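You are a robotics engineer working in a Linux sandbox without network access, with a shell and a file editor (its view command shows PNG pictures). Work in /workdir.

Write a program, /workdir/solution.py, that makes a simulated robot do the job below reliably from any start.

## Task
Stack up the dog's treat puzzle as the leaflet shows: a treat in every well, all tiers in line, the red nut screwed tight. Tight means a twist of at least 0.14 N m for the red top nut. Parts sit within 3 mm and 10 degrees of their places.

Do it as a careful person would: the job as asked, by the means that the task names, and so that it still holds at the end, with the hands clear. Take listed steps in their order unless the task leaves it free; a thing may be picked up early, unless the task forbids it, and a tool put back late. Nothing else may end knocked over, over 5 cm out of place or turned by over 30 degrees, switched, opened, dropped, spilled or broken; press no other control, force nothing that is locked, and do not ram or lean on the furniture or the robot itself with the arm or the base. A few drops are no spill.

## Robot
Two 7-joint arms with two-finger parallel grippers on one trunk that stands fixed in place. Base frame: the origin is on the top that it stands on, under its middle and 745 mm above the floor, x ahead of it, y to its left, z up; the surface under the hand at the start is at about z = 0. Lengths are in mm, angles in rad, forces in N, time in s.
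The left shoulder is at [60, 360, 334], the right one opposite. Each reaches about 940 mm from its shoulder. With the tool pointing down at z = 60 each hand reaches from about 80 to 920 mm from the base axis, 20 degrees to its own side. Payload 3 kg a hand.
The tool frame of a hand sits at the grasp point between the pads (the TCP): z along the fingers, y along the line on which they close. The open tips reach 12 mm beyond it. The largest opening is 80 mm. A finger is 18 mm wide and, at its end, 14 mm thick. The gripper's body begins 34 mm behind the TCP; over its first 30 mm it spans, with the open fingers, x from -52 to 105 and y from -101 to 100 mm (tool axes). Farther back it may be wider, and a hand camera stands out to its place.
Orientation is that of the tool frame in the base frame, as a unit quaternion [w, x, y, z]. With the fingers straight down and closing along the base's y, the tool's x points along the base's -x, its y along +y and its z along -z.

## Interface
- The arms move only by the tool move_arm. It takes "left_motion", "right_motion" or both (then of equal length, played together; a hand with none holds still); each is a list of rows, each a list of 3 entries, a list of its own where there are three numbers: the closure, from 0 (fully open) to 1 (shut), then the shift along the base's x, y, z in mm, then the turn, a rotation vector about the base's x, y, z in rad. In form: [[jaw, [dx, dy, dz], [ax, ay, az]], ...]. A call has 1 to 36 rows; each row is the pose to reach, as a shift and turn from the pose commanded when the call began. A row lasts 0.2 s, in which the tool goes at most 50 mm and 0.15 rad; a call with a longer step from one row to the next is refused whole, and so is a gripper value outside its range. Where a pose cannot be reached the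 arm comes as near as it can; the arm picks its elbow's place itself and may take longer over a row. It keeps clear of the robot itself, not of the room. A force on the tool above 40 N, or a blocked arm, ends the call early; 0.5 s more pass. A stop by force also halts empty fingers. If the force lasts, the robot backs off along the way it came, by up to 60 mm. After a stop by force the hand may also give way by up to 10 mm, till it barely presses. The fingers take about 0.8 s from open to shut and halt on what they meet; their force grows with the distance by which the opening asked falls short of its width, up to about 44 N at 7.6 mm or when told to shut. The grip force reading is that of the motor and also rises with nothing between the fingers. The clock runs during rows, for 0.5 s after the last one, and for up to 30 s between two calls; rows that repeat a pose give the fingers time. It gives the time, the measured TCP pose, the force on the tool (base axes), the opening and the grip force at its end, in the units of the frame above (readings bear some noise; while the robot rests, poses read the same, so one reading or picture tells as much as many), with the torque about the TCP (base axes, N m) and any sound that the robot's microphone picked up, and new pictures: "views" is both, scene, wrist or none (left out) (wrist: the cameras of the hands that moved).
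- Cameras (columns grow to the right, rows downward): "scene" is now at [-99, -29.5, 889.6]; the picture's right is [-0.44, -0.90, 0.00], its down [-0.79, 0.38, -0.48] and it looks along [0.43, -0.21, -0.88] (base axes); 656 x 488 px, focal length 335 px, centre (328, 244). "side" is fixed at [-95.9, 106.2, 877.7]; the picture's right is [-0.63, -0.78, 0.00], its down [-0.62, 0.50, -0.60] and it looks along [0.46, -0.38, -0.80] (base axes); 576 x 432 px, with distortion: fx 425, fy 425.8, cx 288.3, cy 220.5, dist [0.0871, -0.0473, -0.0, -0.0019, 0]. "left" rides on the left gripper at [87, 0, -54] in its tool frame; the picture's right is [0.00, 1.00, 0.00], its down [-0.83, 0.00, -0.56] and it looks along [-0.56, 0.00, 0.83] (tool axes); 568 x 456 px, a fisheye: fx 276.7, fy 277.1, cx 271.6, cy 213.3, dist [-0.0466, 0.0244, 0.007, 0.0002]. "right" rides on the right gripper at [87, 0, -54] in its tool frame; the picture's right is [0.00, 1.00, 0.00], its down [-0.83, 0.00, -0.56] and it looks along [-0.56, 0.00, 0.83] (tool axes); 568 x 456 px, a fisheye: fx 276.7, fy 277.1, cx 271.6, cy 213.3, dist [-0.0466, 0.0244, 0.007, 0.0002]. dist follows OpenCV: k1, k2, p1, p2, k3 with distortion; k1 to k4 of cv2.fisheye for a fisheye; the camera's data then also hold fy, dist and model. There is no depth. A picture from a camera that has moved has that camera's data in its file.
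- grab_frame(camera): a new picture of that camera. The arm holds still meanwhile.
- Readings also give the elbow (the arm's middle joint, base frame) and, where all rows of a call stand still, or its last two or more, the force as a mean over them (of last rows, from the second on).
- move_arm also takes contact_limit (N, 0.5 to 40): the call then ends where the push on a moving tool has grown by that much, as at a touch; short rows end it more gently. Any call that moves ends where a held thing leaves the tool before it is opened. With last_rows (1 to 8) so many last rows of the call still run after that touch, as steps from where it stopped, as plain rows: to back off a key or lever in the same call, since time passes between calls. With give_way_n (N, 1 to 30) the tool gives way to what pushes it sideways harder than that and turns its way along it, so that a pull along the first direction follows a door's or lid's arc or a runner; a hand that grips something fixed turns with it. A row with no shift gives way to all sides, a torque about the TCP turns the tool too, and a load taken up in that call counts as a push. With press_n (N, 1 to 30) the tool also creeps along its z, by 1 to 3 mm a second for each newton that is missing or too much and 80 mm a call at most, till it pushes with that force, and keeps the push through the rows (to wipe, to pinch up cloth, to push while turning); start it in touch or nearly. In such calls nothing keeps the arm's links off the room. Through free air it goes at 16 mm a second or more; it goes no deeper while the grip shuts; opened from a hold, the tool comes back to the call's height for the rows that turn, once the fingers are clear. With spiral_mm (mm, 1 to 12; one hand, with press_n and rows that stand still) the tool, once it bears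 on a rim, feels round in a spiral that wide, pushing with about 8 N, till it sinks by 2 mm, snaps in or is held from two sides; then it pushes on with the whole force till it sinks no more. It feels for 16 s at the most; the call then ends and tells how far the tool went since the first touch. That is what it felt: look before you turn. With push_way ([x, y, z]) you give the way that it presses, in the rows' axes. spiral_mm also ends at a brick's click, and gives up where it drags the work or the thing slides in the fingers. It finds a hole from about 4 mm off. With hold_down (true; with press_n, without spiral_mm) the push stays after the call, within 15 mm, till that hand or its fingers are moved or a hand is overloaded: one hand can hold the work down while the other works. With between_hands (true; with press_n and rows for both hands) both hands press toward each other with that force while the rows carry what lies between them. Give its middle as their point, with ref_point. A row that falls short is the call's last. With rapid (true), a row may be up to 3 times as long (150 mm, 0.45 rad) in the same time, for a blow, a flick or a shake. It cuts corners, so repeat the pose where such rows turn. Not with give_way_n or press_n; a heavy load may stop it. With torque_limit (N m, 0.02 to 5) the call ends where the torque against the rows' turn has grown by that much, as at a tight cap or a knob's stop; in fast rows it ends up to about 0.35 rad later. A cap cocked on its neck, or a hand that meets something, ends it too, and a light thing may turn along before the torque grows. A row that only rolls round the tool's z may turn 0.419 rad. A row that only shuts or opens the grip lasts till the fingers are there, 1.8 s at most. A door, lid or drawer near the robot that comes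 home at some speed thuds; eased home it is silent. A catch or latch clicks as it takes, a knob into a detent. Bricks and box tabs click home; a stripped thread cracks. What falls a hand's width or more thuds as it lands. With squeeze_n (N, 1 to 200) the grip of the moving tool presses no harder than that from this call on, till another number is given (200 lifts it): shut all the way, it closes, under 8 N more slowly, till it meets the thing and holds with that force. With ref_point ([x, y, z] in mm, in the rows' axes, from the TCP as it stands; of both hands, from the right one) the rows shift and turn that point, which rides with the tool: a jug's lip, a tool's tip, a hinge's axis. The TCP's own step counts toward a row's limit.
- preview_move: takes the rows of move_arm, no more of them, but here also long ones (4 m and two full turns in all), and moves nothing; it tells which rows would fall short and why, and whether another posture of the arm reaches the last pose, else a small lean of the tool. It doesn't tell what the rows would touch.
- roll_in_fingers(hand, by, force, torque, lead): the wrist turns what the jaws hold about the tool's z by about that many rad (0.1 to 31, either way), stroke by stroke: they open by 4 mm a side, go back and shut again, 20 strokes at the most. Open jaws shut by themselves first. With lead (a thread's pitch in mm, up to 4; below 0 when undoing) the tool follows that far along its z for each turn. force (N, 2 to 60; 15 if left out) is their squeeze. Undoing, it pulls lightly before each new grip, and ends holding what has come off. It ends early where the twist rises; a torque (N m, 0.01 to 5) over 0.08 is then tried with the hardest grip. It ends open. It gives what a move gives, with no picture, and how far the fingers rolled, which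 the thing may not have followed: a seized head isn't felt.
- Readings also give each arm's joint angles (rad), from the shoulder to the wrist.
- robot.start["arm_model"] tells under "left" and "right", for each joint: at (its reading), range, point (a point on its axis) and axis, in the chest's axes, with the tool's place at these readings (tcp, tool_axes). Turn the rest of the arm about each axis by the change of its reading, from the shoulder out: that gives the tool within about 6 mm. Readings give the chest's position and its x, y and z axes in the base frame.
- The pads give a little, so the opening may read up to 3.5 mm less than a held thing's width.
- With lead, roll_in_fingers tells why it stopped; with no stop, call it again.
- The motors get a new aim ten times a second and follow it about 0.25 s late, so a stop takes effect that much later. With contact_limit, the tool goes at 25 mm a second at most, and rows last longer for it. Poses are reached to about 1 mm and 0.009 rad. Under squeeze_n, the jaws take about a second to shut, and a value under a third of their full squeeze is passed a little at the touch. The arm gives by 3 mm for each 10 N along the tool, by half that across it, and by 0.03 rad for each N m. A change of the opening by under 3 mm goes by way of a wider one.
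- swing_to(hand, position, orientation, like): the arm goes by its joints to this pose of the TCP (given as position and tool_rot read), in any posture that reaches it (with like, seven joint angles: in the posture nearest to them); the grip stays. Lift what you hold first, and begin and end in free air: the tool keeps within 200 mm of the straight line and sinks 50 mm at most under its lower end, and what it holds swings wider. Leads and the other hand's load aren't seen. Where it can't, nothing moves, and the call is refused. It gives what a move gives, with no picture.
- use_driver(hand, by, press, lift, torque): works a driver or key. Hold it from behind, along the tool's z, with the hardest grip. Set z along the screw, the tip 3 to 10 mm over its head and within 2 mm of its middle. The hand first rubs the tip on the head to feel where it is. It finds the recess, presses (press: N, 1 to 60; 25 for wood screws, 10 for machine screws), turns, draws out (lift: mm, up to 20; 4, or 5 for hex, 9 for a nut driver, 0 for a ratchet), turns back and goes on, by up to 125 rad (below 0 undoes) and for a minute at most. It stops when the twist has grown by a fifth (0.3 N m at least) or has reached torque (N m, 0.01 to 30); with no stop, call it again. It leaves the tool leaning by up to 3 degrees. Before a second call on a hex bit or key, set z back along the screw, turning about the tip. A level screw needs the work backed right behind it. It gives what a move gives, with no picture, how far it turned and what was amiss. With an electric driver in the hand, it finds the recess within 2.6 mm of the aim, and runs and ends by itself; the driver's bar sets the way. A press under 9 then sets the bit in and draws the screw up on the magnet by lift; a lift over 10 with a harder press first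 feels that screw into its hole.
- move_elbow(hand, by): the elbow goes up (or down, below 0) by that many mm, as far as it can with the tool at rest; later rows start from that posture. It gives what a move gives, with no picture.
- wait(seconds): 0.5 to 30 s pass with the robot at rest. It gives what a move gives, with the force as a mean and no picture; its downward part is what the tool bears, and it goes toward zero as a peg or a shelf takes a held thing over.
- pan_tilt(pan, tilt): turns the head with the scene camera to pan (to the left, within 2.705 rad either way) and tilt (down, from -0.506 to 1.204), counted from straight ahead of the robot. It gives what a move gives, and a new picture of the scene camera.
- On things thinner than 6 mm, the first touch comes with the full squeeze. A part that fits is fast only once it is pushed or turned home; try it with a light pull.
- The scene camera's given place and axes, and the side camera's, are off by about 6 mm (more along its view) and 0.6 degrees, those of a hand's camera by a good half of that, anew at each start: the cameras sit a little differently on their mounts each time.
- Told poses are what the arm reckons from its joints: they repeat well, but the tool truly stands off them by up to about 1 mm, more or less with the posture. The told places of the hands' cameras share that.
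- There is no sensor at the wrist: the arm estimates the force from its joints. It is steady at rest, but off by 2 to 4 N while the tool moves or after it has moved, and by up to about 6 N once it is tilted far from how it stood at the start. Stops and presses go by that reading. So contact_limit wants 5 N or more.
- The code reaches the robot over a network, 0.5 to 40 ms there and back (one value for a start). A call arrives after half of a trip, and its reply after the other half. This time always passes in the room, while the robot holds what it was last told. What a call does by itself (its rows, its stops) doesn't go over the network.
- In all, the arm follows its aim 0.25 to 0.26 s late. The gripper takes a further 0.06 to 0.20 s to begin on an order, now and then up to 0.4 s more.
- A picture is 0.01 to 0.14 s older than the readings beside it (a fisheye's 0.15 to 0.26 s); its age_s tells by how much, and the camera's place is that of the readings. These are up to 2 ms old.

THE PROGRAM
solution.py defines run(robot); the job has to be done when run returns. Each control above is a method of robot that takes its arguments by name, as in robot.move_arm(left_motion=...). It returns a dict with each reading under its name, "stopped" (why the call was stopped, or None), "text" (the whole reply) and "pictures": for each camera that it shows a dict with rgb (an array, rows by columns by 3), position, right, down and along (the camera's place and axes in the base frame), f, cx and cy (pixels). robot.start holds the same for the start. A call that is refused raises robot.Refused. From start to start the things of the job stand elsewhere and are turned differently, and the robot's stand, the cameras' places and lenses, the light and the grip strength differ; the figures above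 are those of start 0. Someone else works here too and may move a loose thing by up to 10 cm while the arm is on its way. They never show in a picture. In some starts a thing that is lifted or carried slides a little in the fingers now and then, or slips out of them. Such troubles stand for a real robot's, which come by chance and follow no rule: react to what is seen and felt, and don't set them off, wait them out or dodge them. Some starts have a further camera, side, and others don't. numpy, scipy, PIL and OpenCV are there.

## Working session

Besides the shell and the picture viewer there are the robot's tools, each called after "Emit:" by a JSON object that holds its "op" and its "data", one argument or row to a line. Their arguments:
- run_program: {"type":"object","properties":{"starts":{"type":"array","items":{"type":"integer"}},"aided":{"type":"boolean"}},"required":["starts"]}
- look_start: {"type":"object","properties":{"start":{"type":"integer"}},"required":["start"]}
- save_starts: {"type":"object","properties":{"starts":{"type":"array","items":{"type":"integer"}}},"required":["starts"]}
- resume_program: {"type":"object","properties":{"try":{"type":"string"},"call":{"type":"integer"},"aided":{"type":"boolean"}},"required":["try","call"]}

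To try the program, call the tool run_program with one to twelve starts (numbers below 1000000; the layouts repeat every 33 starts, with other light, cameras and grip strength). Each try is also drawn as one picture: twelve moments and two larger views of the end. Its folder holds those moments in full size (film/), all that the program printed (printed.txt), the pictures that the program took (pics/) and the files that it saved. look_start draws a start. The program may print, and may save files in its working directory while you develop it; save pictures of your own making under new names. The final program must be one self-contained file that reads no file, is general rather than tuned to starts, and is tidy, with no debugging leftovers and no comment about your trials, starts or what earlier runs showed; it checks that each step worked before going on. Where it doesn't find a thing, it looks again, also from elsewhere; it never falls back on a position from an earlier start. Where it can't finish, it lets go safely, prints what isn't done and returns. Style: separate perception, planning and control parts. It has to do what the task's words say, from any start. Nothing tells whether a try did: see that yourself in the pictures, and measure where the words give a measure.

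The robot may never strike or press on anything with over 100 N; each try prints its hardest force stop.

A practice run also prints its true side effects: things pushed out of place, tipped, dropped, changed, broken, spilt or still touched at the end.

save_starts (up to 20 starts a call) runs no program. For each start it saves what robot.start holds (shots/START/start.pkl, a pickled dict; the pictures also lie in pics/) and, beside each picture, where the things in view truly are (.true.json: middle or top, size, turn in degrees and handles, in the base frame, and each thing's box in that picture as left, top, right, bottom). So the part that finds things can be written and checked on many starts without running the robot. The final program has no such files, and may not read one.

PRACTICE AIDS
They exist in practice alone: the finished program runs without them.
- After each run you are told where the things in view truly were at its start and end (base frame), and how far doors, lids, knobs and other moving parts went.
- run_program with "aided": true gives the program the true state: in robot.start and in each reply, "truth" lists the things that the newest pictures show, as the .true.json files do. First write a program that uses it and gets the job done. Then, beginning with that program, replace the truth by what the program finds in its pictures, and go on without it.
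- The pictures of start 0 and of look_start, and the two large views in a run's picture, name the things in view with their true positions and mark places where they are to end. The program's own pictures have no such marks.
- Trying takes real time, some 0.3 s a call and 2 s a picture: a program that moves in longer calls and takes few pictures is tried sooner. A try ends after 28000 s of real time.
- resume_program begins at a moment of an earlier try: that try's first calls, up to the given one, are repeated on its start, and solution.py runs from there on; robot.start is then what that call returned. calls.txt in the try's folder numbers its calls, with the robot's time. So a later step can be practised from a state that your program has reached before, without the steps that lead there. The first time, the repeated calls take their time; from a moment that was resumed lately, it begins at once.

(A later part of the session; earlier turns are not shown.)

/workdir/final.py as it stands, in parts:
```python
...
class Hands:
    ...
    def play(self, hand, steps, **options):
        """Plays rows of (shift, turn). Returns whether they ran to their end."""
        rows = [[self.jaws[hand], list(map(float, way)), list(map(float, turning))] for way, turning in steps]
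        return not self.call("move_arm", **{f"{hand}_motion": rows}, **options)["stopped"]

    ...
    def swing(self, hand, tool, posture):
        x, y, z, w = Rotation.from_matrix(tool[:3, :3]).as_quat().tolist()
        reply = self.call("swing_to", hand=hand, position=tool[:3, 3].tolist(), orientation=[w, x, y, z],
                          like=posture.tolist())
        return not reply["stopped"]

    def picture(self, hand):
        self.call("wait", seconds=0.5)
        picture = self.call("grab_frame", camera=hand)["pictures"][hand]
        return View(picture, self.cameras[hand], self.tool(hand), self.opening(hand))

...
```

Emit:
{"op": "run_program", "data": {
  "starts": [113,114,115,116,117,118,119,120,121,122,123,124]
}}

```text
start 113: the program ran to its end; ended at 691 s after 448 calls; force stops 0; side effects: none; picture: runs/035_start113/film.png
truly, at the start (base frame, mm): teal puzzle tier middle [436.0, -502.0, 19.0], turned -145.0 degrees; orange puzzle tier middle [326.0, -29.0, 21.0], turned 1.0 degrees; purple puzzle tier middle [185.0, 15.0, 18.0], turned 49.0 degrees; yellow puzzle cover middle [661.0, -439.0, 13.0], turned 35.0 degrees; round dog treat middle [208.0, -270.0, 12.0], turned -47.0 degrees; round dog treat middle [549.0, -342.0, 18.0], turned -23.0 degrees; round dog treat middle [110.0, -78.0, 18.0], turned -55.0 degrees; round dog treat middle [539.0, -191.0, 18.0], turned 154.0 degrees; round dog treat middle [407.0, -168.0, 18.0], turned -153.0 degrees; round dog treat middle [514.0, -245.0, 18.0], turned 138.0 degrees; round dog treat middle [157.0, -228.0, 8.0], turned -41.0 degrees; round dog treat middle [426.0, -124.0, 18.0], turned -131.0 degrees; red top nut middle [626.0, -344.0, 21.0],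 turned -120.0 degrees; puzzle leaflet middle [629.0, -64.0, 133.0], turned -45.0 degrees; white toy board middle [400.0, -223.0, 5.0], turned -45.0 degrees; puzzle base middle [357.0, -265.0, 74.0], turned -45.0 degrees
truly, at the end (base frame, mm): teal puzzle tier middle [357.0, -265.0, 55.0], turned 135.0 degrees; orange puzzle tier middle [357.0, -265.0, 77.0], turned 135.0 degrees; purple puzzle tier middle [171.0, 30.0, 11.0], turned 45.0 degrees; yellow puzzle cover middle [661.0, -439.0, 13.0], turned 35.0 degrees; round dog treat middle [319.0, -227.0, 34.0], turned -78.0 degrees; round dog treat middle [394.0, -302.0, 78.0], turned -55.0 degrees; round dog treat middle [395.0, -303.0, 56.0], turned 34.0 degrees; round dog treat middle [539.0, -191.0, 18.0], turned 154.0 degrees; round dog treat middle [395.0, -302.0, 34.0], turned -3.0 degrees; round dog treat middle [318.0, -227.0, 56.0], turned 39.0 degrees; round dog treat middle [157.0, -228.0, 8.0], turned -41.0 degrees; round dog treat middle [320.0, -227.0, 78.0], turned 50.0 degrees; red top nut middle [626.0, -344.0, 21.0], turned -120.0 degrees; puzzle base middle [357.0, -265.0, 74.0], turned -45.0 degrees; white toy board middle [400.0, -223.0, 5.0], turned -45.0 degrees
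ds no way to its goal
Trying again: the left arm finds no way to its goal
Trying again: the left arm finds no way to its goal
Trying again: the left arm finds no way to its goal
Trying again: the left arm finds no way to its goal
Trying again: the left arm finds no way to its goal
Trying again: the left arm finds no way to its goal
Trying again: the left arm finds no way to its goal
Trying again: the left arm finds no way to its goal
Trying again: the left arm finds no way to its goal
Trying again: the left arm finds no way to its goal
Trying again: the left arm finds no way to its goal
Trying again: the left arm finds no way to its goal
Trying again: the left arm finds no way to its goal
Giving up: no try succeeded
Trying again: the left arm finds no way to its goal
Trying again: the left arm finds no way to its goal
Trying again: the left arm finds no way to its goal
Trying again: the left arm finds no way to its goal
Trying again: the left arm finds no way to its goal
Trying again: the left arm finds no way to its goal
Trying again: the left arm finds no way to its goal
Trying again: the left arm finds no way to its goal
Trying again: the left arm finds no way to its goal
Trying again: the left arm finds no way to its goal
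Trying again: the left arm finds no way to its goal
Trying again: the left arm finds no way to its goal
Trying again: the left arm finds no way to its goal
Trying again: the left arm finds no way to its goal
Trying again: the left arm finds no way to its goal
Trying again: the left arm finds no way to its goal
Trying again: the left arm finds no way to its goal
Trying again: the left arm finds no way to its goal
Trying again: the left arm finds no way to its goal
Trying again: the left arm finds no way to its goal
Trying again: the left arm finds no way to its goal
Trying again: the left arm finds no way to its goal
Trying again: the left arm finds no way to its goal
Trying again: the left arm finds no way to its goal
Trying again: the left arm finds no way to its goal
Trying again: the left arm finds no way to its goal
Trying again: the left arm finds no way to its goal
Trying again: the left arm finds no way to its goal
Trying again: the left arm finds no way to its goal
Trying again: the left arm finds no way to its goal
The hands could not be taken away.
Not done: the purple tier is not in its place; the treat is not in its place; the treat is not in its place; the yellow cover is not in its place; the red nut is not in its place

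start 114: the program ran to its end; ended at 830 s after 424 calls; force stops 0; side effects: none; picture: runs/035_start114/film.png
truly, at the start (base frame, mm): teal puzzle tier middle [703.0, -374.0, 20.0], turned 156.0 degrees; orange puzzle tier middle [318.0, -71.0, 21.0], turned -135.0 degrees; purple puzzle tier middle [178.0, 10.0, 18.0], turned -136.0 degrees; yellow puzzle cover middle [560.0, -250.0, 17.0], turned 156.0 degrees; round dog treat middle [345.0, -457.0, 8.0], turned 115.0 degrees; round dog treat middle [547.0, -390.0, 18.0], turned -119.0 degrees; round dog treat middle [250.0, -330.0, 8.0], turned -37.0 degrees; round dog treat middle [441.0, -537.0, 8.0], turned -28.0 degrees; round dog treat middle [184.0, -209.0, 18.0], turned -108.0 degrees; round dog treat middle [207.0, -286.0, 8.0], turned 180.0 degrees; round dog treat middle [99.0, -168.0, 12.0], turned 140.0 degrees; round dog treat middle [500.0, -111.0, 18.0], turned -119.0 degrees; red top nut middle [473.0, -354.0, 21.0], turned -90.0 degrees; puzzle leaflet middle [629.0, -64.0, 133.0], turned -45.0 degrees; white toy board middle [400.0, -223.0, 5.0], turned -45.0 degrees; puzzle base middle [357.0, -265.0, 74.0], turned -45.0 degrees
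truly, at the end (base frame, mm): teal puzzle tier middle [357.0, -266.0, 55.0], turned -46.0 degrees; orange puzzle tier middle [357.0, -266.0, 77.0], turned -45.0 degrees; purple puzzle tier middle [357.0, -266.0, 99.0], turned -45.0 degrees; yellow puzzle cover middle [358.0, -265.0, 117.0], turned 135.0 degrees; round dog treat middle [395.0, -304.0, 99.0], turned 129.0 degrees; round dog treat middle [395.0, -304.0, 56.0], turned 165.0 degrees; round dog treat middle [394.0, -303.0, 34.0], turned -169.0 degrees; round dog treat middle [320.0, -229.0, 78.0], turned 61.0 degrees; round dog treat middle [319.0, -228.0, 56.0], turned 72.0 degrees; round dog treat middle [320.0, -228.0, 34.0], turned -165.0 degrees; round dog treat middle [320.0, -229.0, 99.0], turned -59.0 degrees; round dog treat middle [395.0, -303.0, 77.0], turned -28.0 degrees; red top nut middle [357.0, -265.0, 136.0], turned 76.0 degrees
The puzzle is stacked and its nut is tight.

start 115: the program ran to its end; ended at 761 s after 391 calls; force stops 0; side effects: none; picture: runs/035_start115/film.png
truly, at the start (base frame, mm): teal puzzle tier middle [635.0, -355.0, 21.0], turned 48.0 degrees; orange puzzle tier middle [318.0, -71.0, 21.0], turned -135.0 degrees; purple puzzle tier middle [212.0, 3.0, 21.0], turned -69.0 degrees; yellow puzzle cover middle [552.0, -304.0, 17.0], turned -135.0 degrees; round dog treat middle [411.0, -435.0, 18.0], turned -43.0 degrees; round dog treat middle [485.0, -543.0, 12.0], turned 17.0 degrees; round dog treat middle [222.0, -321.0, 8.0], turned -82.0 degrees; round dog treat middle [404.0, -187.0, 18.0], turned 126.0 degrees; round dog treat middle [468.0, -99.0, 18.0], turned 10.0 degrees; round dog treat middle [325.0, -388.0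, 12.0], turned 134.0 degrees; round dog treat middle [117.0, -209.0, 8.0], turned -78.0 degrees; round dog treat middle [502.0, -206.0, 18.0], turned -113.0 degrees; red top nut middle [673.0, -418.0, 11.0], turned 65.0 degrees; puzzle leaflet middle [629.0, -64.0, 133.0], turned -45.0 degrees; white toy board middle [400.0, -223.0, 5.0], turned -45.0 degrees; puzzle base middle [357.0, -265.0, 74.0], turned -45.0 degrees
truly, at the end (base frame, mm): teal puzzle tier middle [357.0, -266.0, 55.0], turned -45.0 degrees; orange puzzle tier middle [357.0, -266.0, 77.0], turned -45.0 degrees; purple puzzle tier middle [357.0, -266.0, 99.0], turned -44.0 degrees; yellow puzzle cover middle [357.0, -266.0, 117.0], turned -45.0 degrees; round dog treat middle [393.0, -304.0, 78.0], turned 1.0 degrees; round dog treat middle [319.0, -229.0, 99.0], turned 161.0 degrees; round dog treat middle [395.0, -302.0, 99.0], turned -5.0 degrees; round dog treat middle [395.0, -302.0, 34.0], turned -83.0 degrees; round dog treat middle [320.0, -228.0, 56.0], turned 159.0 degrees; round dog treat middle [319.0, -227.0, 34.0], turned 27.0 degrees; round dog treat middle [320.0, -228.0, 77.0], turned -154.0 degrees; round dog treat middle [394.0, -303.0, 56.0], turned 66.0 degrees; red top nut middle [357.0, -265.0, 136.0], turned 155.0 degrees
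The puzzle is stacked and its nut is tight.

start 116: the program ran to its end; ended at 804 s after 418 calls; force stops 0; side effects: none; picture: runs/035_start116/film.png
truly, at the start (base frame, mm): teal puzzle tier middle [659.0, -455.0, 18.0], turned -41.0 degrees; orange puzzle tier middle [318.0, -71.0, 21.0], turned -135.0 degrees; purple puzzle tier middle [263.0, 24.0, 21.0], turned -121.0 degrees; yellow puzzle cover middle [543.0, -242.0, 17.0], turned -83.0 degrees; round dog treat middle [335.0, -412.0, 8.0], turned -122.0 degrees; round dog treat middle [445.0, -537.0, 8.0], turned 115.0 degrees; round dog treat middle [396.0, -177.0, 18.0], turned 38.0 degrees; round dog treat middle [259.0, -392.0, 8.0], turned -72.0 degrees; round dog treat middle [467.0, -145.0, 18.0], turned 103.0 degrees; round dog treat middle [465.0, -364.0, 18.0], turned -17.0 degrees; round dog treat middle [424.0, -99.0, 18.0], turned 102.0 degrees; round dog treat middle [592.0, -363.0, 18.0], turned -158.0 degrees; red top nut middle [225.0, -303.0, 11.0], turned -63.0 degrees; puzzle leaflet middle [629.0, -64.0, 133.0], turned -45.0 degrees; puzzle base middle [357.0, -265.0, 74.0], turned -45.0 degrees; white toy board middle [400.0, -223.0, 5.0], turned -45.0 degrees
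truly, at the end (base frame, mm): teal puzzle tier middle [357.0, -265.0, 55.0], turned 135.0 degrees; orange puzzle tier middle [357.0, -265.0, 77.0], turned -45.0 degrees; purple puzzle tier middle [358.0, -265.0, 99.0], turned -45.0 degrees; yellow puzzle cover middle [357.0, -265.0, 117.0], turned -44.0 degrees; round dog treat middle [397.0, -302.0, 56.0], turned -154.0 degrees; round dog treat middle [395.0, -302.0, 99.0], turned 130.0 degrees; round dog treat middle [394.0, -303.0, 34.0], turned -172.0 degrees; round dog treat middle [321.0, -228.0, 99.0], turned -81.0 degrees; round dog treat middle [394.0, -302.0, 78.0], turned -122.0 degrees; round dog treat middle [319.0, -227.0, 34.0], turned -2.0 degrees; round dog treat middle [319.0, -228.0, 77.0], turned -86.0 degrees; round dog treat middle [320.0, -227.0, 56.0], turned 98.0 degrees; red top nut middle [357.0, -265.0, 136.0], turned 9.0 degrees
Trying again: the purple tier is not between the fingers
The puzzle is stacked and its nut is tight.

start 117: the program ran to its end; ended at 838 s after 435 calls; force stops 0; side effects: none; picture: runs/035_start117/film.png
truly, at the start (base frame, mm): teal puzzle tier middle [618.0, -479.0, 17.0], turned -159.0 degrees; orange puzzle tier middle [281.0, -45.0, 21.0], turned -141.0 degrees; purple puzzle tier middle [81.0, -206.0, 11.0], turned -54.0 degrees; yellow puzzle cover middle [552.0, -304.0, 17.0], turned -135.0 degrees; round dog treat middle [177.0, -28.0, 18.0], turned -36.0 degrees; round dog treat middle [260.0, -387.0, 8.0], turned -157.0 degrees; round dog treat middle [403.0, -171.0, 18.0], turned 123.0 degrees; round dog treat middle [397.0, -466.0, 12.0], turned 138.0 degrees; round dog treat middle [173.0, -107.0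, 18.0], turned 95.0 degrees; round dog treat middle [306.0, -409.0, 8.0], turned 62.0 degrees; round dog treat middle [484.0, -235.0, 18.0], turned 136.0 degrees; round dog treat middle [439.0, -500.0, 8.0], turned 26.0 degrees; red top nut middle [189.0, -274.0, 11.0], turned -150.0 degrees; puzzle leaflet middle [629.0, -64.0, 133.0], turned -45.0 degrees; puzzle base middle [357.0, -265.0, 74.0], turned -45.0 degrees; white toy board middle [400.0, -223.0, 5.0], turned -45.0 degrees
truly, at the end (base frame, mm): teal puzzle tier middle [357.0, -266.0, 55.0], turned 135.0 degrees; orange puzzle tier middle [357.0, -265.0, 77.0], turned -45.0 degrees; purple puzzle tier middle [357.0, -265.0, 99.0], turned -45.0 degrees; yellow puzzle cover middle [357.0, -265.0, 117.0], turned 135.0 degrees; round dog treat middle [320.0, -227.0, 56.0], turned -52.0 degrees; round dog treat middle [320.0, -228.0, 78.0], turned 7.0 degrees; round dog treat middle [394.0, -302.0, 34.0], turned 17.0 degrees; round dog treat middle [320.0, -227.0, 99.0], turned -174.0 degrees; round dog treat middle [395.0, -303.0, 56.0], turned -101.0 degrees; round dog treat middle [394.0, -303.0, 77.0], turned -74.0 degrees; round dog treat middle [320.0, -227.0, 34.0], turned -44.0 degrees; round dog treat middle [395.0, -303.0, 99.0], turned 71.0 degrees; red top nut middle [357.0, -265.0, 136.0], turned -74.0 degrees
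The puzzle is stacked and its nut is tight.

start 118: the program ran to its end; ended at 739 s after 367 calls; force stops 0; side effects: none; picture: runs/035_start118/film.png
truly, at the start (base frame, mm): teal puzzle tier middle [689.0, -355.0, 21.0], turned 147.0 degrees; orange puzzle tier middle [209.0, -315.0, 11.0], turned 149.0 degrees; purple puzzle tier middle [305.0, 38.0, 21.0], turned -157.0 degrees; yellow puzzle cover middle [552.0, -304.0, 17.0], turned -135.0 degrees; round dog treat middle [443.0, -76.0, 18.0], turned 51.0 degrees; round dog treat middle [586.0, -501.0, 8.0], turned 28.0 degrees; round dog treat middle [491.0, -109.0, 18.0], turned -59.0 degrees; round dog treat middle [409.0, -501.0, 8.0], turned -175.0 degrees; round dog treat middle [144.0, -5.0, 8.0], turned 0.0 degrees; round dog treat middle [274.0, -118.0, 18.0], turned -6.0 degrees; round dog treat middle [139.0, -86.0, 18.0], turned 94.0 degrees; round dog treat middle [422.0, -421.0, 18.0], turned 89.0 degrees; red top nut middle [527.0, -210.0, 21.0], turned -120.0 degrees; puzzle leaflet middle [658.0, -90.0, 133.0], turned -46.0 degrees; white toy board middle [400.0, -223.0, 5.0], turned -45.0 degrees; puzzle base middle [357.0, -265.0, 74.0], turned -45.0 degrees
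truly, at the end (base frame, mm): teal puzzle tier middle [357.0, -265.0, 55.0], turned 135.0 degrees; orange puzzle tier middle [357.0, -265.0, 77.0], turned 135.0 degrees; purple puzzle tier middle [357.0, -265.0, 99.0], turned -45.0 degrees; yellow puzzle cover middle [357.0, -265.0, 117.0], turned 136.0 degrees; round dog treat middle [321.0, -228.0, 77.0], turned -144.0 degrees; round dog treat middle [395.0, -302.0, 99.0], turned 164.0 degrees; round dog treat middle [321.0, -229.0, 56.0], turned 91.0 degrees; round dog treat middle [319.0, -228.0, 99.0], turned -175.0 degrees; round dog treat middle [319.0, -228.0, 34.0], turned 120.0 degrees; round dog treat middle [395.0, -303.0, 78.0], turned 138.0 degrees; round dog treat middle [394.0, -302.0, 56.0], turned 103.0 degrees; red top nut middle [357.0, -265.0, 136.0], turned 18.0 degrees
The puzzle is stacked and its nut is tight.

start 119: the program ran to its end; ended at 825 s after 426 calls; force stops 0; side effects: none; picture: runs/035_start119/film.png
truly, at the start (base frame, mm): teal puzzle tier middle [615.0, -368.0, 21.0], turned -135.0 degrees; orange puzzle tier middle [318.0, -71.0, 21.0], turned -135.0 degrees; purple puzzle tier middle [255.0, -7.0, 21.0], turned -135.0 degrees; yellow puzzle cover middle [552.0, -304.0, 17.0], turned -135.0 degrees; round dog treat middle [148.0, -12.0, 8.0], turned 150.0 degrees; round dog treat middle [320.0, -353.0, 18.0], turned -142.0 degrees; round dog treat middle [486.0, -145.0, 18.0], turned -151.0 degrees; round dog treat middle [662.0, -425.0, 12.0], turned 52.0 degrees; round dog treat middle [433.0, -94.0, 18.0], turned -55.0 degrees; round dog treat middle [392.0, -157.0, 18.0], turned 46.0 degrees; round dog treat middle [228.0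, 59.0, 12.0], turned -87.0 degrees; round dog treat middle [593.0, -493.0, 8.0], turned -5.0 degrees; red top nut middle [412.0, -483.0, 11.0], turned -59.0 degrees; puzzle leaflet middle [629.0, -64.0, 133.0], turned -45.0 degrees; white toy board middle [400.0, -223.0, 5.0], turned -45.0 degrees; puzzle base middle [357.0, -265.0, 74.0], turned -45.0 degrees
truly, at the end (base frame, mm): teal puzzle tier middle [357.0, -265.0, 55.0], turned 135.0 degrees; orange puzzle tier middle [357.0, -266.0, 77.0], turned -46.0 degrees; purple puzzle tier middle [357.0, -265.0, 99.0], turned -45.0 degrees; yellow puzzle cover middle [357.0, -265.0, 117.0], turned 135.0 degrees; round dog treat middle [393.0, -303.0, 56.0], turned -164.0 degrees; round dog treat middle [395.0, -303.0, 34.0], turned -173.0 degrees; round dog treat middle [393.0, -303.0, 78.0], turned -31.0 degrees; round dog treat middle [320.0, -227.0, 99.0], turned -176.0 degrees; round dog treat middle [319.0, -227.0, 56.0], turned -160.0 degrees; round dog treat middle [319.0, -229.0, 34.0], turned -150.0 degrees; round dog treat middle [394.0, -303.0, 99.0], turned 71.0 degrees; round dog treat middle [320.0, -228.0, 77.0], turned -66.0 degrees; red top nut middle [357.0, -265.0, 136.0], turned 106.0 degrees
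The puzzle is stacked and its nut is tight.

start 120: the program ran to its end; ended at 755 s after 378 calls; force stops 0; side effects: none; picture: runs/035_start120/film.png
truly, at the start (base frame, mm): teal puzzle tier middle [651.0, -440.0, 19.0], turned -76.0 degrees; orange puzzle tier middle [293.0, -102.0, 21.0], turned 44.0 degrees; purple puzzle tier middle [278.0, -15.0, 21.0], turned -134.0 degrees; yellow puzzle cover middle [509.0, -525.0, 17.0], turned 74.0 degrees; round dog treat middle [401.0, -423.0, 18.0], turned 30.0 degrees; round dog treat middle [309.0, -344.0, 18.0], turned 4.0 degrees; round dog treat middle [149.0, -243.0, 8.0], turned -124.0 degrees; round dog treat middle [368.0, -126.0, 18.0], turned -128.0 degrees; round dog treat middle [455.0, -73.0, 18.0], turned 15.0 degrees; round dog treat middle [265.0, -387.0, 8.0], turned 117.0 degrees; round dog treat middle [204.0, 34.0, 12.0], turned -137.0 degrees; round dog treat middle [449.0, -234.0, 18.0], turned 35.0 degrees; red top nut middle [545.0, -171.0, 21.0], turned -174.0 degrees; puzzle leaflet middle [629.0, -64.0, 133.0], turned -45.0 degrees; white toy board middle [400.0, -223.0, 5.0], turned -45.0 degrees; puzzle base middle [357.0, -265.0, 74.0], turned -45.0 degrees
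truly, at the end (base frame, mm): teal puzzle tier middle [357.0, -265.0, 55.0], turned 135.0 degrees; orange puzzle tier middle [356.0, -265.0, 77.0], turned 135.0 degrees; purple puzzle tier middle [357.0, -265.0, 99.0], turned -45.0 degrees; yellow puzzle cover middle [356.0, -265.0, 117.0], turned 135.0 degrees; round dog treat middle [319.0, -228.0, 56.0], turned 150.0 degrees; round dog treat middle [320.0, -228.0, 34.0], turned -26.0 degrees; round dog treat middle [319.0, -228.0, 77.0], turned -108.0 degrees; round dog treat middle [395.0, -302.0, 56.0], turned -68.0 degrees; round dog treat middle [395.0, -303.0, 78.0], turned 119.0 degrees; round dog treat middle [393.0, -303.0, 99.0], turned -123.0 degrees; round dog treat middle [320.0, -227.0, 99.0], turned 56.0 degrees; round dog treat middle [395.0, -302.0, 34.0], turned 5.0 degrees; red top nut middle [357.0, -265.0, 136.0], turned -64.0 degrees
The puzzle is stacked and its nut is tight.

start 121: the program ran to its end; ended at 852 s after 436 calls; force stops 0; side effects: none; picture: runs/035_start121/film.png
truly, at the start (base frame, mm): teal puzzle tier middle [604.0, -466.0, 20.0], turned -14.0 degrees; orange puzzle tier middle [96.0, -86.0, 21.0], turned 66.0 degrees; purple puzzle tier middle [265.0, 8.0, 21.0], turned -123.0 degrees; yellow puzzle cover middle [552.0, -304.0, 17.0], turned -135.0 degrees; round dog treat middle [368.0, -117.0, 18.0], turned -94.0 degrees; round dog treat middle [384.0, -419.0, 18.0], turned -129.0 degrees; round dog treat middle [156.0, -215.0, 8.0], turned 85.0 degrees; round dog treat middle [450.0, -554.0, 8.0], turned -79.0 degrees; round dog treat middle [141.0, -264.0, 8.0], turned -61.0 degrees; round dog treat middle [495.0, -247.0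, 18.0], turned 13.0 degrees; round dog treat middle [456.0, -124.0, 18.0], turned -176.0 degrees; round dog treat middle [516.0, -205.0, 18.0], turned -165.0 degrees; red top nut middle [324.0, -380.0, 18.0], turned 79.0 degrees; puzzle leaflet middle [631.0, -65.0, 133.0], turned -43.0 degrees; white toy board middle [400.0, -223.0, 5.0], turned -45.0 degrees; puzzle base middle [357.0, -265.0, 74.0], turned -45.0 degrees
truly, at the end (base frame, mm): teal puzzle tier middle [356.0, -264.0, 55.0], turned -45.0 degrees; orange puzzle tier middle [356.0, -264.0, 77.0], turned 135.0 degrees; purple puzzle tier middle [356.0, -264.0, 99.0], turned -45.0 degrees; yellow puzzle cover middle [356.0, -264.0, 117.0], turned 135.0 degrees; round dog treat middle [393.0, -301.0, 56.0], turned 71.0 degrees; round dog treat middle [318.0, -227.0, 34.0], turned -69.0 degrees; round dog treat middle [318.0, -227.0, 77.0], turned 48.0 degrees; round dog treat middle [394.0, -301.0, 99.0], turned 63.0 degrees; round dog treat middle [318.0, -226.0, 99.0], turned 75.0 degrees; round dog treat middle [394.0, -301.0, 34.0], turned -91.0 degrees; round dog treat middle [393.0, -301.0, 77.0], turned -56.0 degrees; round dog treat middle [318.0, -226.0, 56.0], turned 15.0 degrees; red top nut middle [356.0, -264.0, 136.0], turned -180.0 degrees
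Trying again: the orange tier did not slide down the post
The puzzle is stacked and its nut is tight.

start 122: the program ran to its end; ended at 478 s after 335 calls; force stops 0; side effects: none; picture: runs/035_start122/film.png
truly, at the start (base frame, mm): teal puzzle tier middle [611.0, -358.0, 21.0], turned -112.0 degrees; orange puzzle tier middle [283.0, -35.0, 21.0], turned -135.0 degrees; purple puzzle tier middle [219.0, 28.0, 21.0], turned -135.0 degrees; yellow puzzle cover middle [516.0, -269.0, 17.0], turned -135.0 degrees; round dog treat middle [108.0, -224.0, 8.0], turned 169.0 degrees; round dog treat middle [393.0, -127.0, 18.0], turned -53.0 degrees; round dog treat middle [90.0, -93.0, 18.0], turned 22.0 degrees; round dog treat middle [512.0, -146.0, 18.0], turned -108.0 degrees; round dog treat middle [192.0, -264.0, 8.0], turned -129.0 degrees; round dog treat middle [418.0, -33.0, 18.0], turned 156.0 degrees; round dog treat middle [121.0, 45.0, 8.0], turned 6.0 degrees; round dog treat middle [483.0, -209.0, 18.0], turned -83.0 degrees; red top nut middle [289.0, -366.0, 11.0], turned 70.0 degrees; puzzle leaflet middle [594.0, -28.0, 133.0], turned -45.0 degrees; white toy board middle [364.0, -187.0, 5.0], turned -45.0 degrees; puzzle base middle [322.0, -230.0, 74.0], turned -45.0 degrees
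truly, at the end (base frame, mm): teal puzzle tier middle [322.0, -230.0, 55.0], turned 135.0 degrees; orange puzzle tier middle [322.0, -231.0, 77.0], turned -45.0 degrees; purple puzzle tier middle [322.0, -230.0, 99.0], turned -45.0 degrees; yellow puzzle cover middle [516.0, -269.0, 17.0], turned -135.0 degrees; round dog treat middle [284.0, -192.0, 78.0], turned -178.0 degrees; round dog treat middle [360.0, -267.0, 34.0], turned 128.0 degrees; round dog treat middle [359.0, -267.0, 78.0], turned 23.0 degrees; round dog treat middle [361.0, -267.0, 56.0], turned 133.0 degrees; round dog treat middle [127.0, -327.0, 8.0], turned -110.0 degrees; round dog treat middle [285.0, -193.0, 56.0], turned 21.0 degrees; round dog treat middle [359.0, -268.0, 100.0], turned 157.0 degrees; round dog treat middle [285.0, -191.0, 34.0], turned 53.0 degrees; red top nut middle [289.0, -366.0, 11.0], turned 70.0 degrees
Trying again: the treat cannot be gripped
Trying again: the treat cannot be gripped
Trying again: the treat cannot be gripped
Trying again: the treat cannot be gripped
Giving up: the treat cannot be gripped
Not done: the treat is not in its place; the yellow cover is not in its place; the red nut is not in its place

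start 123: the program ran to its end; ended at 742 s after 380 calls; force stops 0; side effects: none; picture: runs/035_start123/film.png
truly, at the start (base frame, mm): teal puzzle tier middle [680.0, -400.0, 20.0], turned 131.0 degrees; orange puzzle tier middle [318.0, -71.0, 21.0], turned -135.0 degrees; purple puzzle tier middle [104.0, -131.0, 21.0], turned -55.0 degrees; yellow puzzle cover middle [552.0, -304.0, 17.0], turned -135.0 degrees; round dog treat middle [433.0, -64.0, 18.0], turned -31.0 degrees; round dog treat middle [187.0, -284.0, 8.0], turned -154.0 degrees; round dog treat middle [287.0, -378.0, 8.0], turned -136.0 degrees; round dog treat middle [506.0, -153.0, 18.0], turned 83.0 degrees; round dog treat middle [133.0, 6.0, 8.0], turned 156.0 degrees; round dog treat middle [569.0, -459.0, 18.0], turned 99.0 degrees; round dog treat middle [265.0, -18.0, 18.0], turned -11.0 degrees; round dog treat middle [453.0, -166.0, 18.0], turned 75.0 degrees; red top nut middle [348.0, -444.0, 11.0], turned -73.0 degrees; puzzle leaflet middle [629.0, -64.0, 133.0], turned -45.0 degrees; white toy board middle [400.0, -223.0, 5.0], turned -45.0 degrees; puzzle base middle [357.0, -265.0, 74.0], turned -45.0 degrees
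truly, at the end (base frame, mm): teal puzzle tier middle [357.0, -264.0, 55.0], turned -45.0 degrees; orange puzzle tier middle [357.0, -265.0, 77.0], turned -46.0 degrees; purple puzzle tier middle [358.0, -265.0, 99.0], turned -45.0 degrees; yellow puzzle cover middle [357.0, -265.0, 117.0], turned 136.0 degrees; round dog treat middle [396.0, -302.0, 56.0], turned -150.0 degrees; round dog treat middle [320.0, -227.0, 78.0], turned -125.0 degrees; round dog treat middle [394.0, -302.0, 34.0], turned 103.0 degrees; round dog treat middle [320.0, -229.0, 99.0], turned -112.0 degrees; round dog treat middle [394.0, -302.0, 77.0], turned 156.0 degrees; round dog treat middle [395.0, -302.0, 99.0], turned 39.0 degrees; round dog treat middle [318.0, -228.0, 34.0], turned -146.0 degrees; round dog treat middle [320.0, -226.0, 56.0], turned -15.0 degrees; red top nut middle [357.0, -265.0, 136.0], turned 61.0 degrees
The puzzle is stacked and its nut is tight.

start 124: the program ran to its end; ended at 790 s after 391 calls; force stops 0; side effects: none; picture: runs/035_start124/film.png
truly, at the start (base frame, mm): teal puzzle tier middle [677.0, -389.0, 21.0], turned -86.0 degrees; orange puzzle tier middle [374.0, -66.0, 21.0], turned -24.0 degrees; purple puzzle tier middle [197.0, 18.0, 20.0], turned 52.0 degrees; yellow puzzle cover middle [552.0, -304.0, 17.0], turned -135.0 degrees; round dog treat middle [159.0, -275.0, 8.0], turned -15.0 degrees; round dog treat middle [360.0, -483.0, 8.0], turned -101.0 degrees; round dog treat middle [315.0, -426.0, 8.0], turned -72.0 degrees; round dog treat middle [577.0, -503.0, 12.0], turned 47.0 degrees; round dog treat middle [525.0, -169.0, 18.0], turned -102.0 degrees; round dog treat middle [545.0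, -413.0, 18.0], turned -172.0 degrees; round dog treat middle [288.0, -101.0, 18.0], turned -113.0 degrees; round dog treat middle [413.0, -493.0, 8.0], turned 20.0 degrees; red top nut middle [509.0, -245.0, 21.0], turned 82.0 degrees; puzzle leaflet middle [629.0, -64.0, 133.0], turned -45.0 degrees; puzzle base middle [357.0, -265.0, 74.0], turned -45.0 degrees; white toy board middle [400.0, -223.0, 5.0], turned -45.0 degrees
truly, at the end (base frame, mm): teal puzzle tier middle [357.0, -265.0, 55.0], turned 135.0 degrees; orange puzzle tier middle [357.0, -265.0, 77.0], turned -45.0 degrees; purple puzzle tier middle [357.0, -265.0, 99.0], turned -45.0 degrees; yellow puzzle cover middle [357.0, -265.0, 117.0], turned -45.0 degrees; round dog treat middle [320.0, -227.0, 99.0], turned 120.0 degrees; round dog treat middle [394.0, -303.0, 77.0], turned -86.0 degrees; round dog treat middle [320.0, -228.0, 78.0], turned 3.0 degrees; round dog treat middle [395.0, -302.0, 99.0], turned 33.0 degrees; round dog treat middle [320.0, -228.0, 34.0], turned 49.0 degrees; round dog treat middle [393.0, -303.0, 56.0], turned -173.0 degrees; round dog treat middle [395.0, -303.0, 34.0], turned 52.0 degrees; round dog treat middle [319.0, -228.0, 56.0], turned 79.0 degrees; red top nut middle [357.0, -265.0, 136.0], turned -160.0 degrees
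Trying again: the right arm finds no way to its goal
Trying again: the right arm finds no way to its goal
The puzzle is stacked and its nut is tight.
```

```bash
cd /workdir; head -12 runs/035_start113/printed.txt; grep -c . runs/035_start113/printed.txt; awk '{printf "%s:%s:%s ",$1,$2,$4}' runs/035_start113/calls.txt | sed 's/move_arm/m/g;s/grab_frame/G/g;s/swing_to/S/g;s/wait/w/g' | fold -w 220 | tail -14; ls runs/035_start113/pics/*.png | sed 's/.*\///' | tail -75 | tr '\n' ' '
```

```text
Trying again: the teal tier is not between the fingers
Trying again: the treat is not between the fingers
Trying again: the treat needs another grip
Trying again: the treat needs another grip
Trying again: the left arm finds no way to its goal
Trying again: the left arm finds no way to its goal
Trying again: the left arm finds no way to its goal
Trying again: the left arm finds no way to its goal
Trying again: the left arm finds no way to its goal
Trying again: the left arm finds no way to its goal
Trying again: the left arm finds no way to its goal
Trying again: the left arm finds no way to its goal
66
7:317.9:G 198:319.3:m 199:320.3:w 200:320.3:G 201:321.1:m 202:322.0:m 203:323.0:m 204:324.3:m 205:325.3:w 206:325.3:G 207:330.5:S 208:331.4:m 209:332.5:w 210:332.5:G 211:334.1:m 212:335.1:w 213:335.2:G 214:337.1:m 215:33
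9.4:m 216:341.4:m 217:343.4:w 218:344.6:m 219:350.5:S 220:351.5:w 221:351.6:G 222:353.3:S 223:354.3:w 224:354.3:G 225:358.9:S 226:359.9:w 227:359.9:G 228:362.8:S 229:363.8:w 230:363.9:G 231:365.9:S 232:366.8:m 233:367.8:
w 234:367.9:G 235:369.4:m 236:370.4:w 237:370.5:G 238:372.4:m 239:374.5:m 240:375.9:m 241:377.1:m 242:381.8:S 243:382.5:m 244:383.5:w 245:383.5:G 246:384.9:m 247:385.9:w 248:386.0:G 249:387.1:w 250:387.1:G 251:388.7:m 25
2:393.3:S 253:394.7:m 254:395.7:w 255:395.7:G 256:396.8:m 257:398.0:m 258:398.9:m 259:399.9:m 260:401.1:S 261:402.1:m 262:403.1:w 263:403.1:G 264:404.5:m 265:405.5:w 266:405.5:G 267:407.4:m 268:409.5:m 269:410.8:m 270:41
1.8:m 271:416.4:S 272:417.4:w 273:417.5:G 274:418.9:m 275:419.9:w 276:419.9:G 277:421.0:w 278:421.0:G 279:422.5:m 280:427.1:S 281:428.5:m 282:429.5:w 283:429.5:G 284:430.6:m 285:431.9:m 286:432.9:m 287:433.8:m 288:435.2:
S 289:436.1:m 290:437.1:w 291:437.2:G 292:438.7:m 293:439.7:w 294:439.7:G 295:441.8:m 296:444.2:m 297:445.6:m 298:446.6:m 299:449.2:S 300:450.2:w 301:450.2:G 302:452.4:m 303:453.5:w 304:453.5:G 305:455.1:m 306:456.0:m 30
7:456.9:m 308:458.3:m 309:459.3:w 310:459.3:G 311:462.1:S 312:463.2:m 313:464.2:w 314:464.3:G 315:465.7:m 316:466.7:w 317:466.7:G 318:468.5:m 319:470.0:m 320:471.3:m 321:477.2:S 322:478.3:w 323:478.3:G 324:479.7:m 325:48
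4.0:m 326:485.4:m 327:486.9:m 328:488.0:w 329:488.0:G 330:492.7:S 331:496.5:S 332:497.6:m 333:498.6:w 334:498.7:G 335:501.7:m 336:502.7:w 337:502.7:G 338:506.1:m 339:508.2:m 340:509.7:m 341:511.4:S 342:512.4:w 343:512.4:
G 344:513.7:m 345:514.7:w 346:514.7:G 347:515.6:m 348:516.5:m 349:517.5:m 350:518.8:m 351:519.8:w 352:519.8:G 353:524.2:S 354:526.8:S 355:528.0:m 356:529.0:w 357:529.0:G 358:530.6:m 359:531.7:w 360:531.7:G 361:533.9:m 36
2:536.0:m 363:537.5:m 364:542.2:S 365:543.2:w 366:543.3:G 367:544.5:m 368:545.5:w 369:545.5:G 370:546.4:m 371:547.3:m 372:548.2:m 373:549.5:m 374:550.6:w 375:550.6:G 376:554.7:S 377:555.8:m 378:556.8:w 379:556.8:G 380:55
8.3:m 381:559.3:w 382:559.4:G 383:561.2:m 384:562.9:m 385:564.5:m 386:595.5:w 387:595.5:G 388:598.5:w 389:598.5:G 390:601.5:w 391:601.5:G 392:604.5:w 393:604.5:G 394:607.4:w 395:607.4:G 396:610.6:w 397:610.6:G 398:613.6:
w 399:613.6:G 400:616.6:w 401:616.6:G 402:619.5:w 403:619.6:G 404:622.6:w 405:622.6:G 406:625.8:w 407:625.8:G 408:628.7:w 409:628.8:G 410:631.7:w 411:631.7:G 412:634.7:w 413:634.7:G 414:637.6:w 415:637.6:G 416:640.6:w 41
7:640.7:G 418:643.5:w 419:643.5:G 420:646.5:w 421:646.5:G 422:649.8:w 423:649.8:G 424:652.8:w 425:652.8:G 426:655.9:w 427:655.9:G 428:658.9:w 429:658.9:G 430:661.8:w 431:661.8:G 432:664.7:w 433:664.8:G 434:667.8:w 435:66
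7.8:G 436:670.6:w 437:670.7:G 438:673.5:w 439:673.5:G 440:676.5:w 441:676.5:G 442:679.3:w 443:679.4:G 444:682.3:w 445:682.3:G 446:688.0:m 447:689.5:m 448:690.9:m 211_right.png 217_left.png 220_left.png 229_left.png 232_left.png 238_left.png 243_left.png 246_left.png 255_left.png 258_left.png 261_left.png 264_left.png 268_left.png 272_left.png 280_left.png 283_left.png 285_left.png 291_left.png 299_left.png 302_left.png 310_left.png 313_left.png 315_left.png 320_left.png 328_left.png 332_left.png 339_left.png 342_left.png 348_left.png 353_left.png 356_left.png 362_left.png 369_left.png 374_right.png 377_right.png 383_right.png 387_right.png 393_right.png 398_left.png 401_left.png 408_left.png 411_left.png 417_left.png 421_left.png 424_left.png 430_left.png 432_left.png 434_left.png 436_left.png 438_left.png 440_left.png 442_left.png 444_left.png 446_left.png 448_left.png 450_left.png 453_left.png 455_left.png 457_left.png 459_left.png 461_left.png 463_left.png 465_left.png 467_left.png 469_left.png 471_left.png 473_left.png 475_left.png 478_left.png 480_left.png 482_left.png 484_left.png 486_left.png 488_left.png 490_left.png 
```

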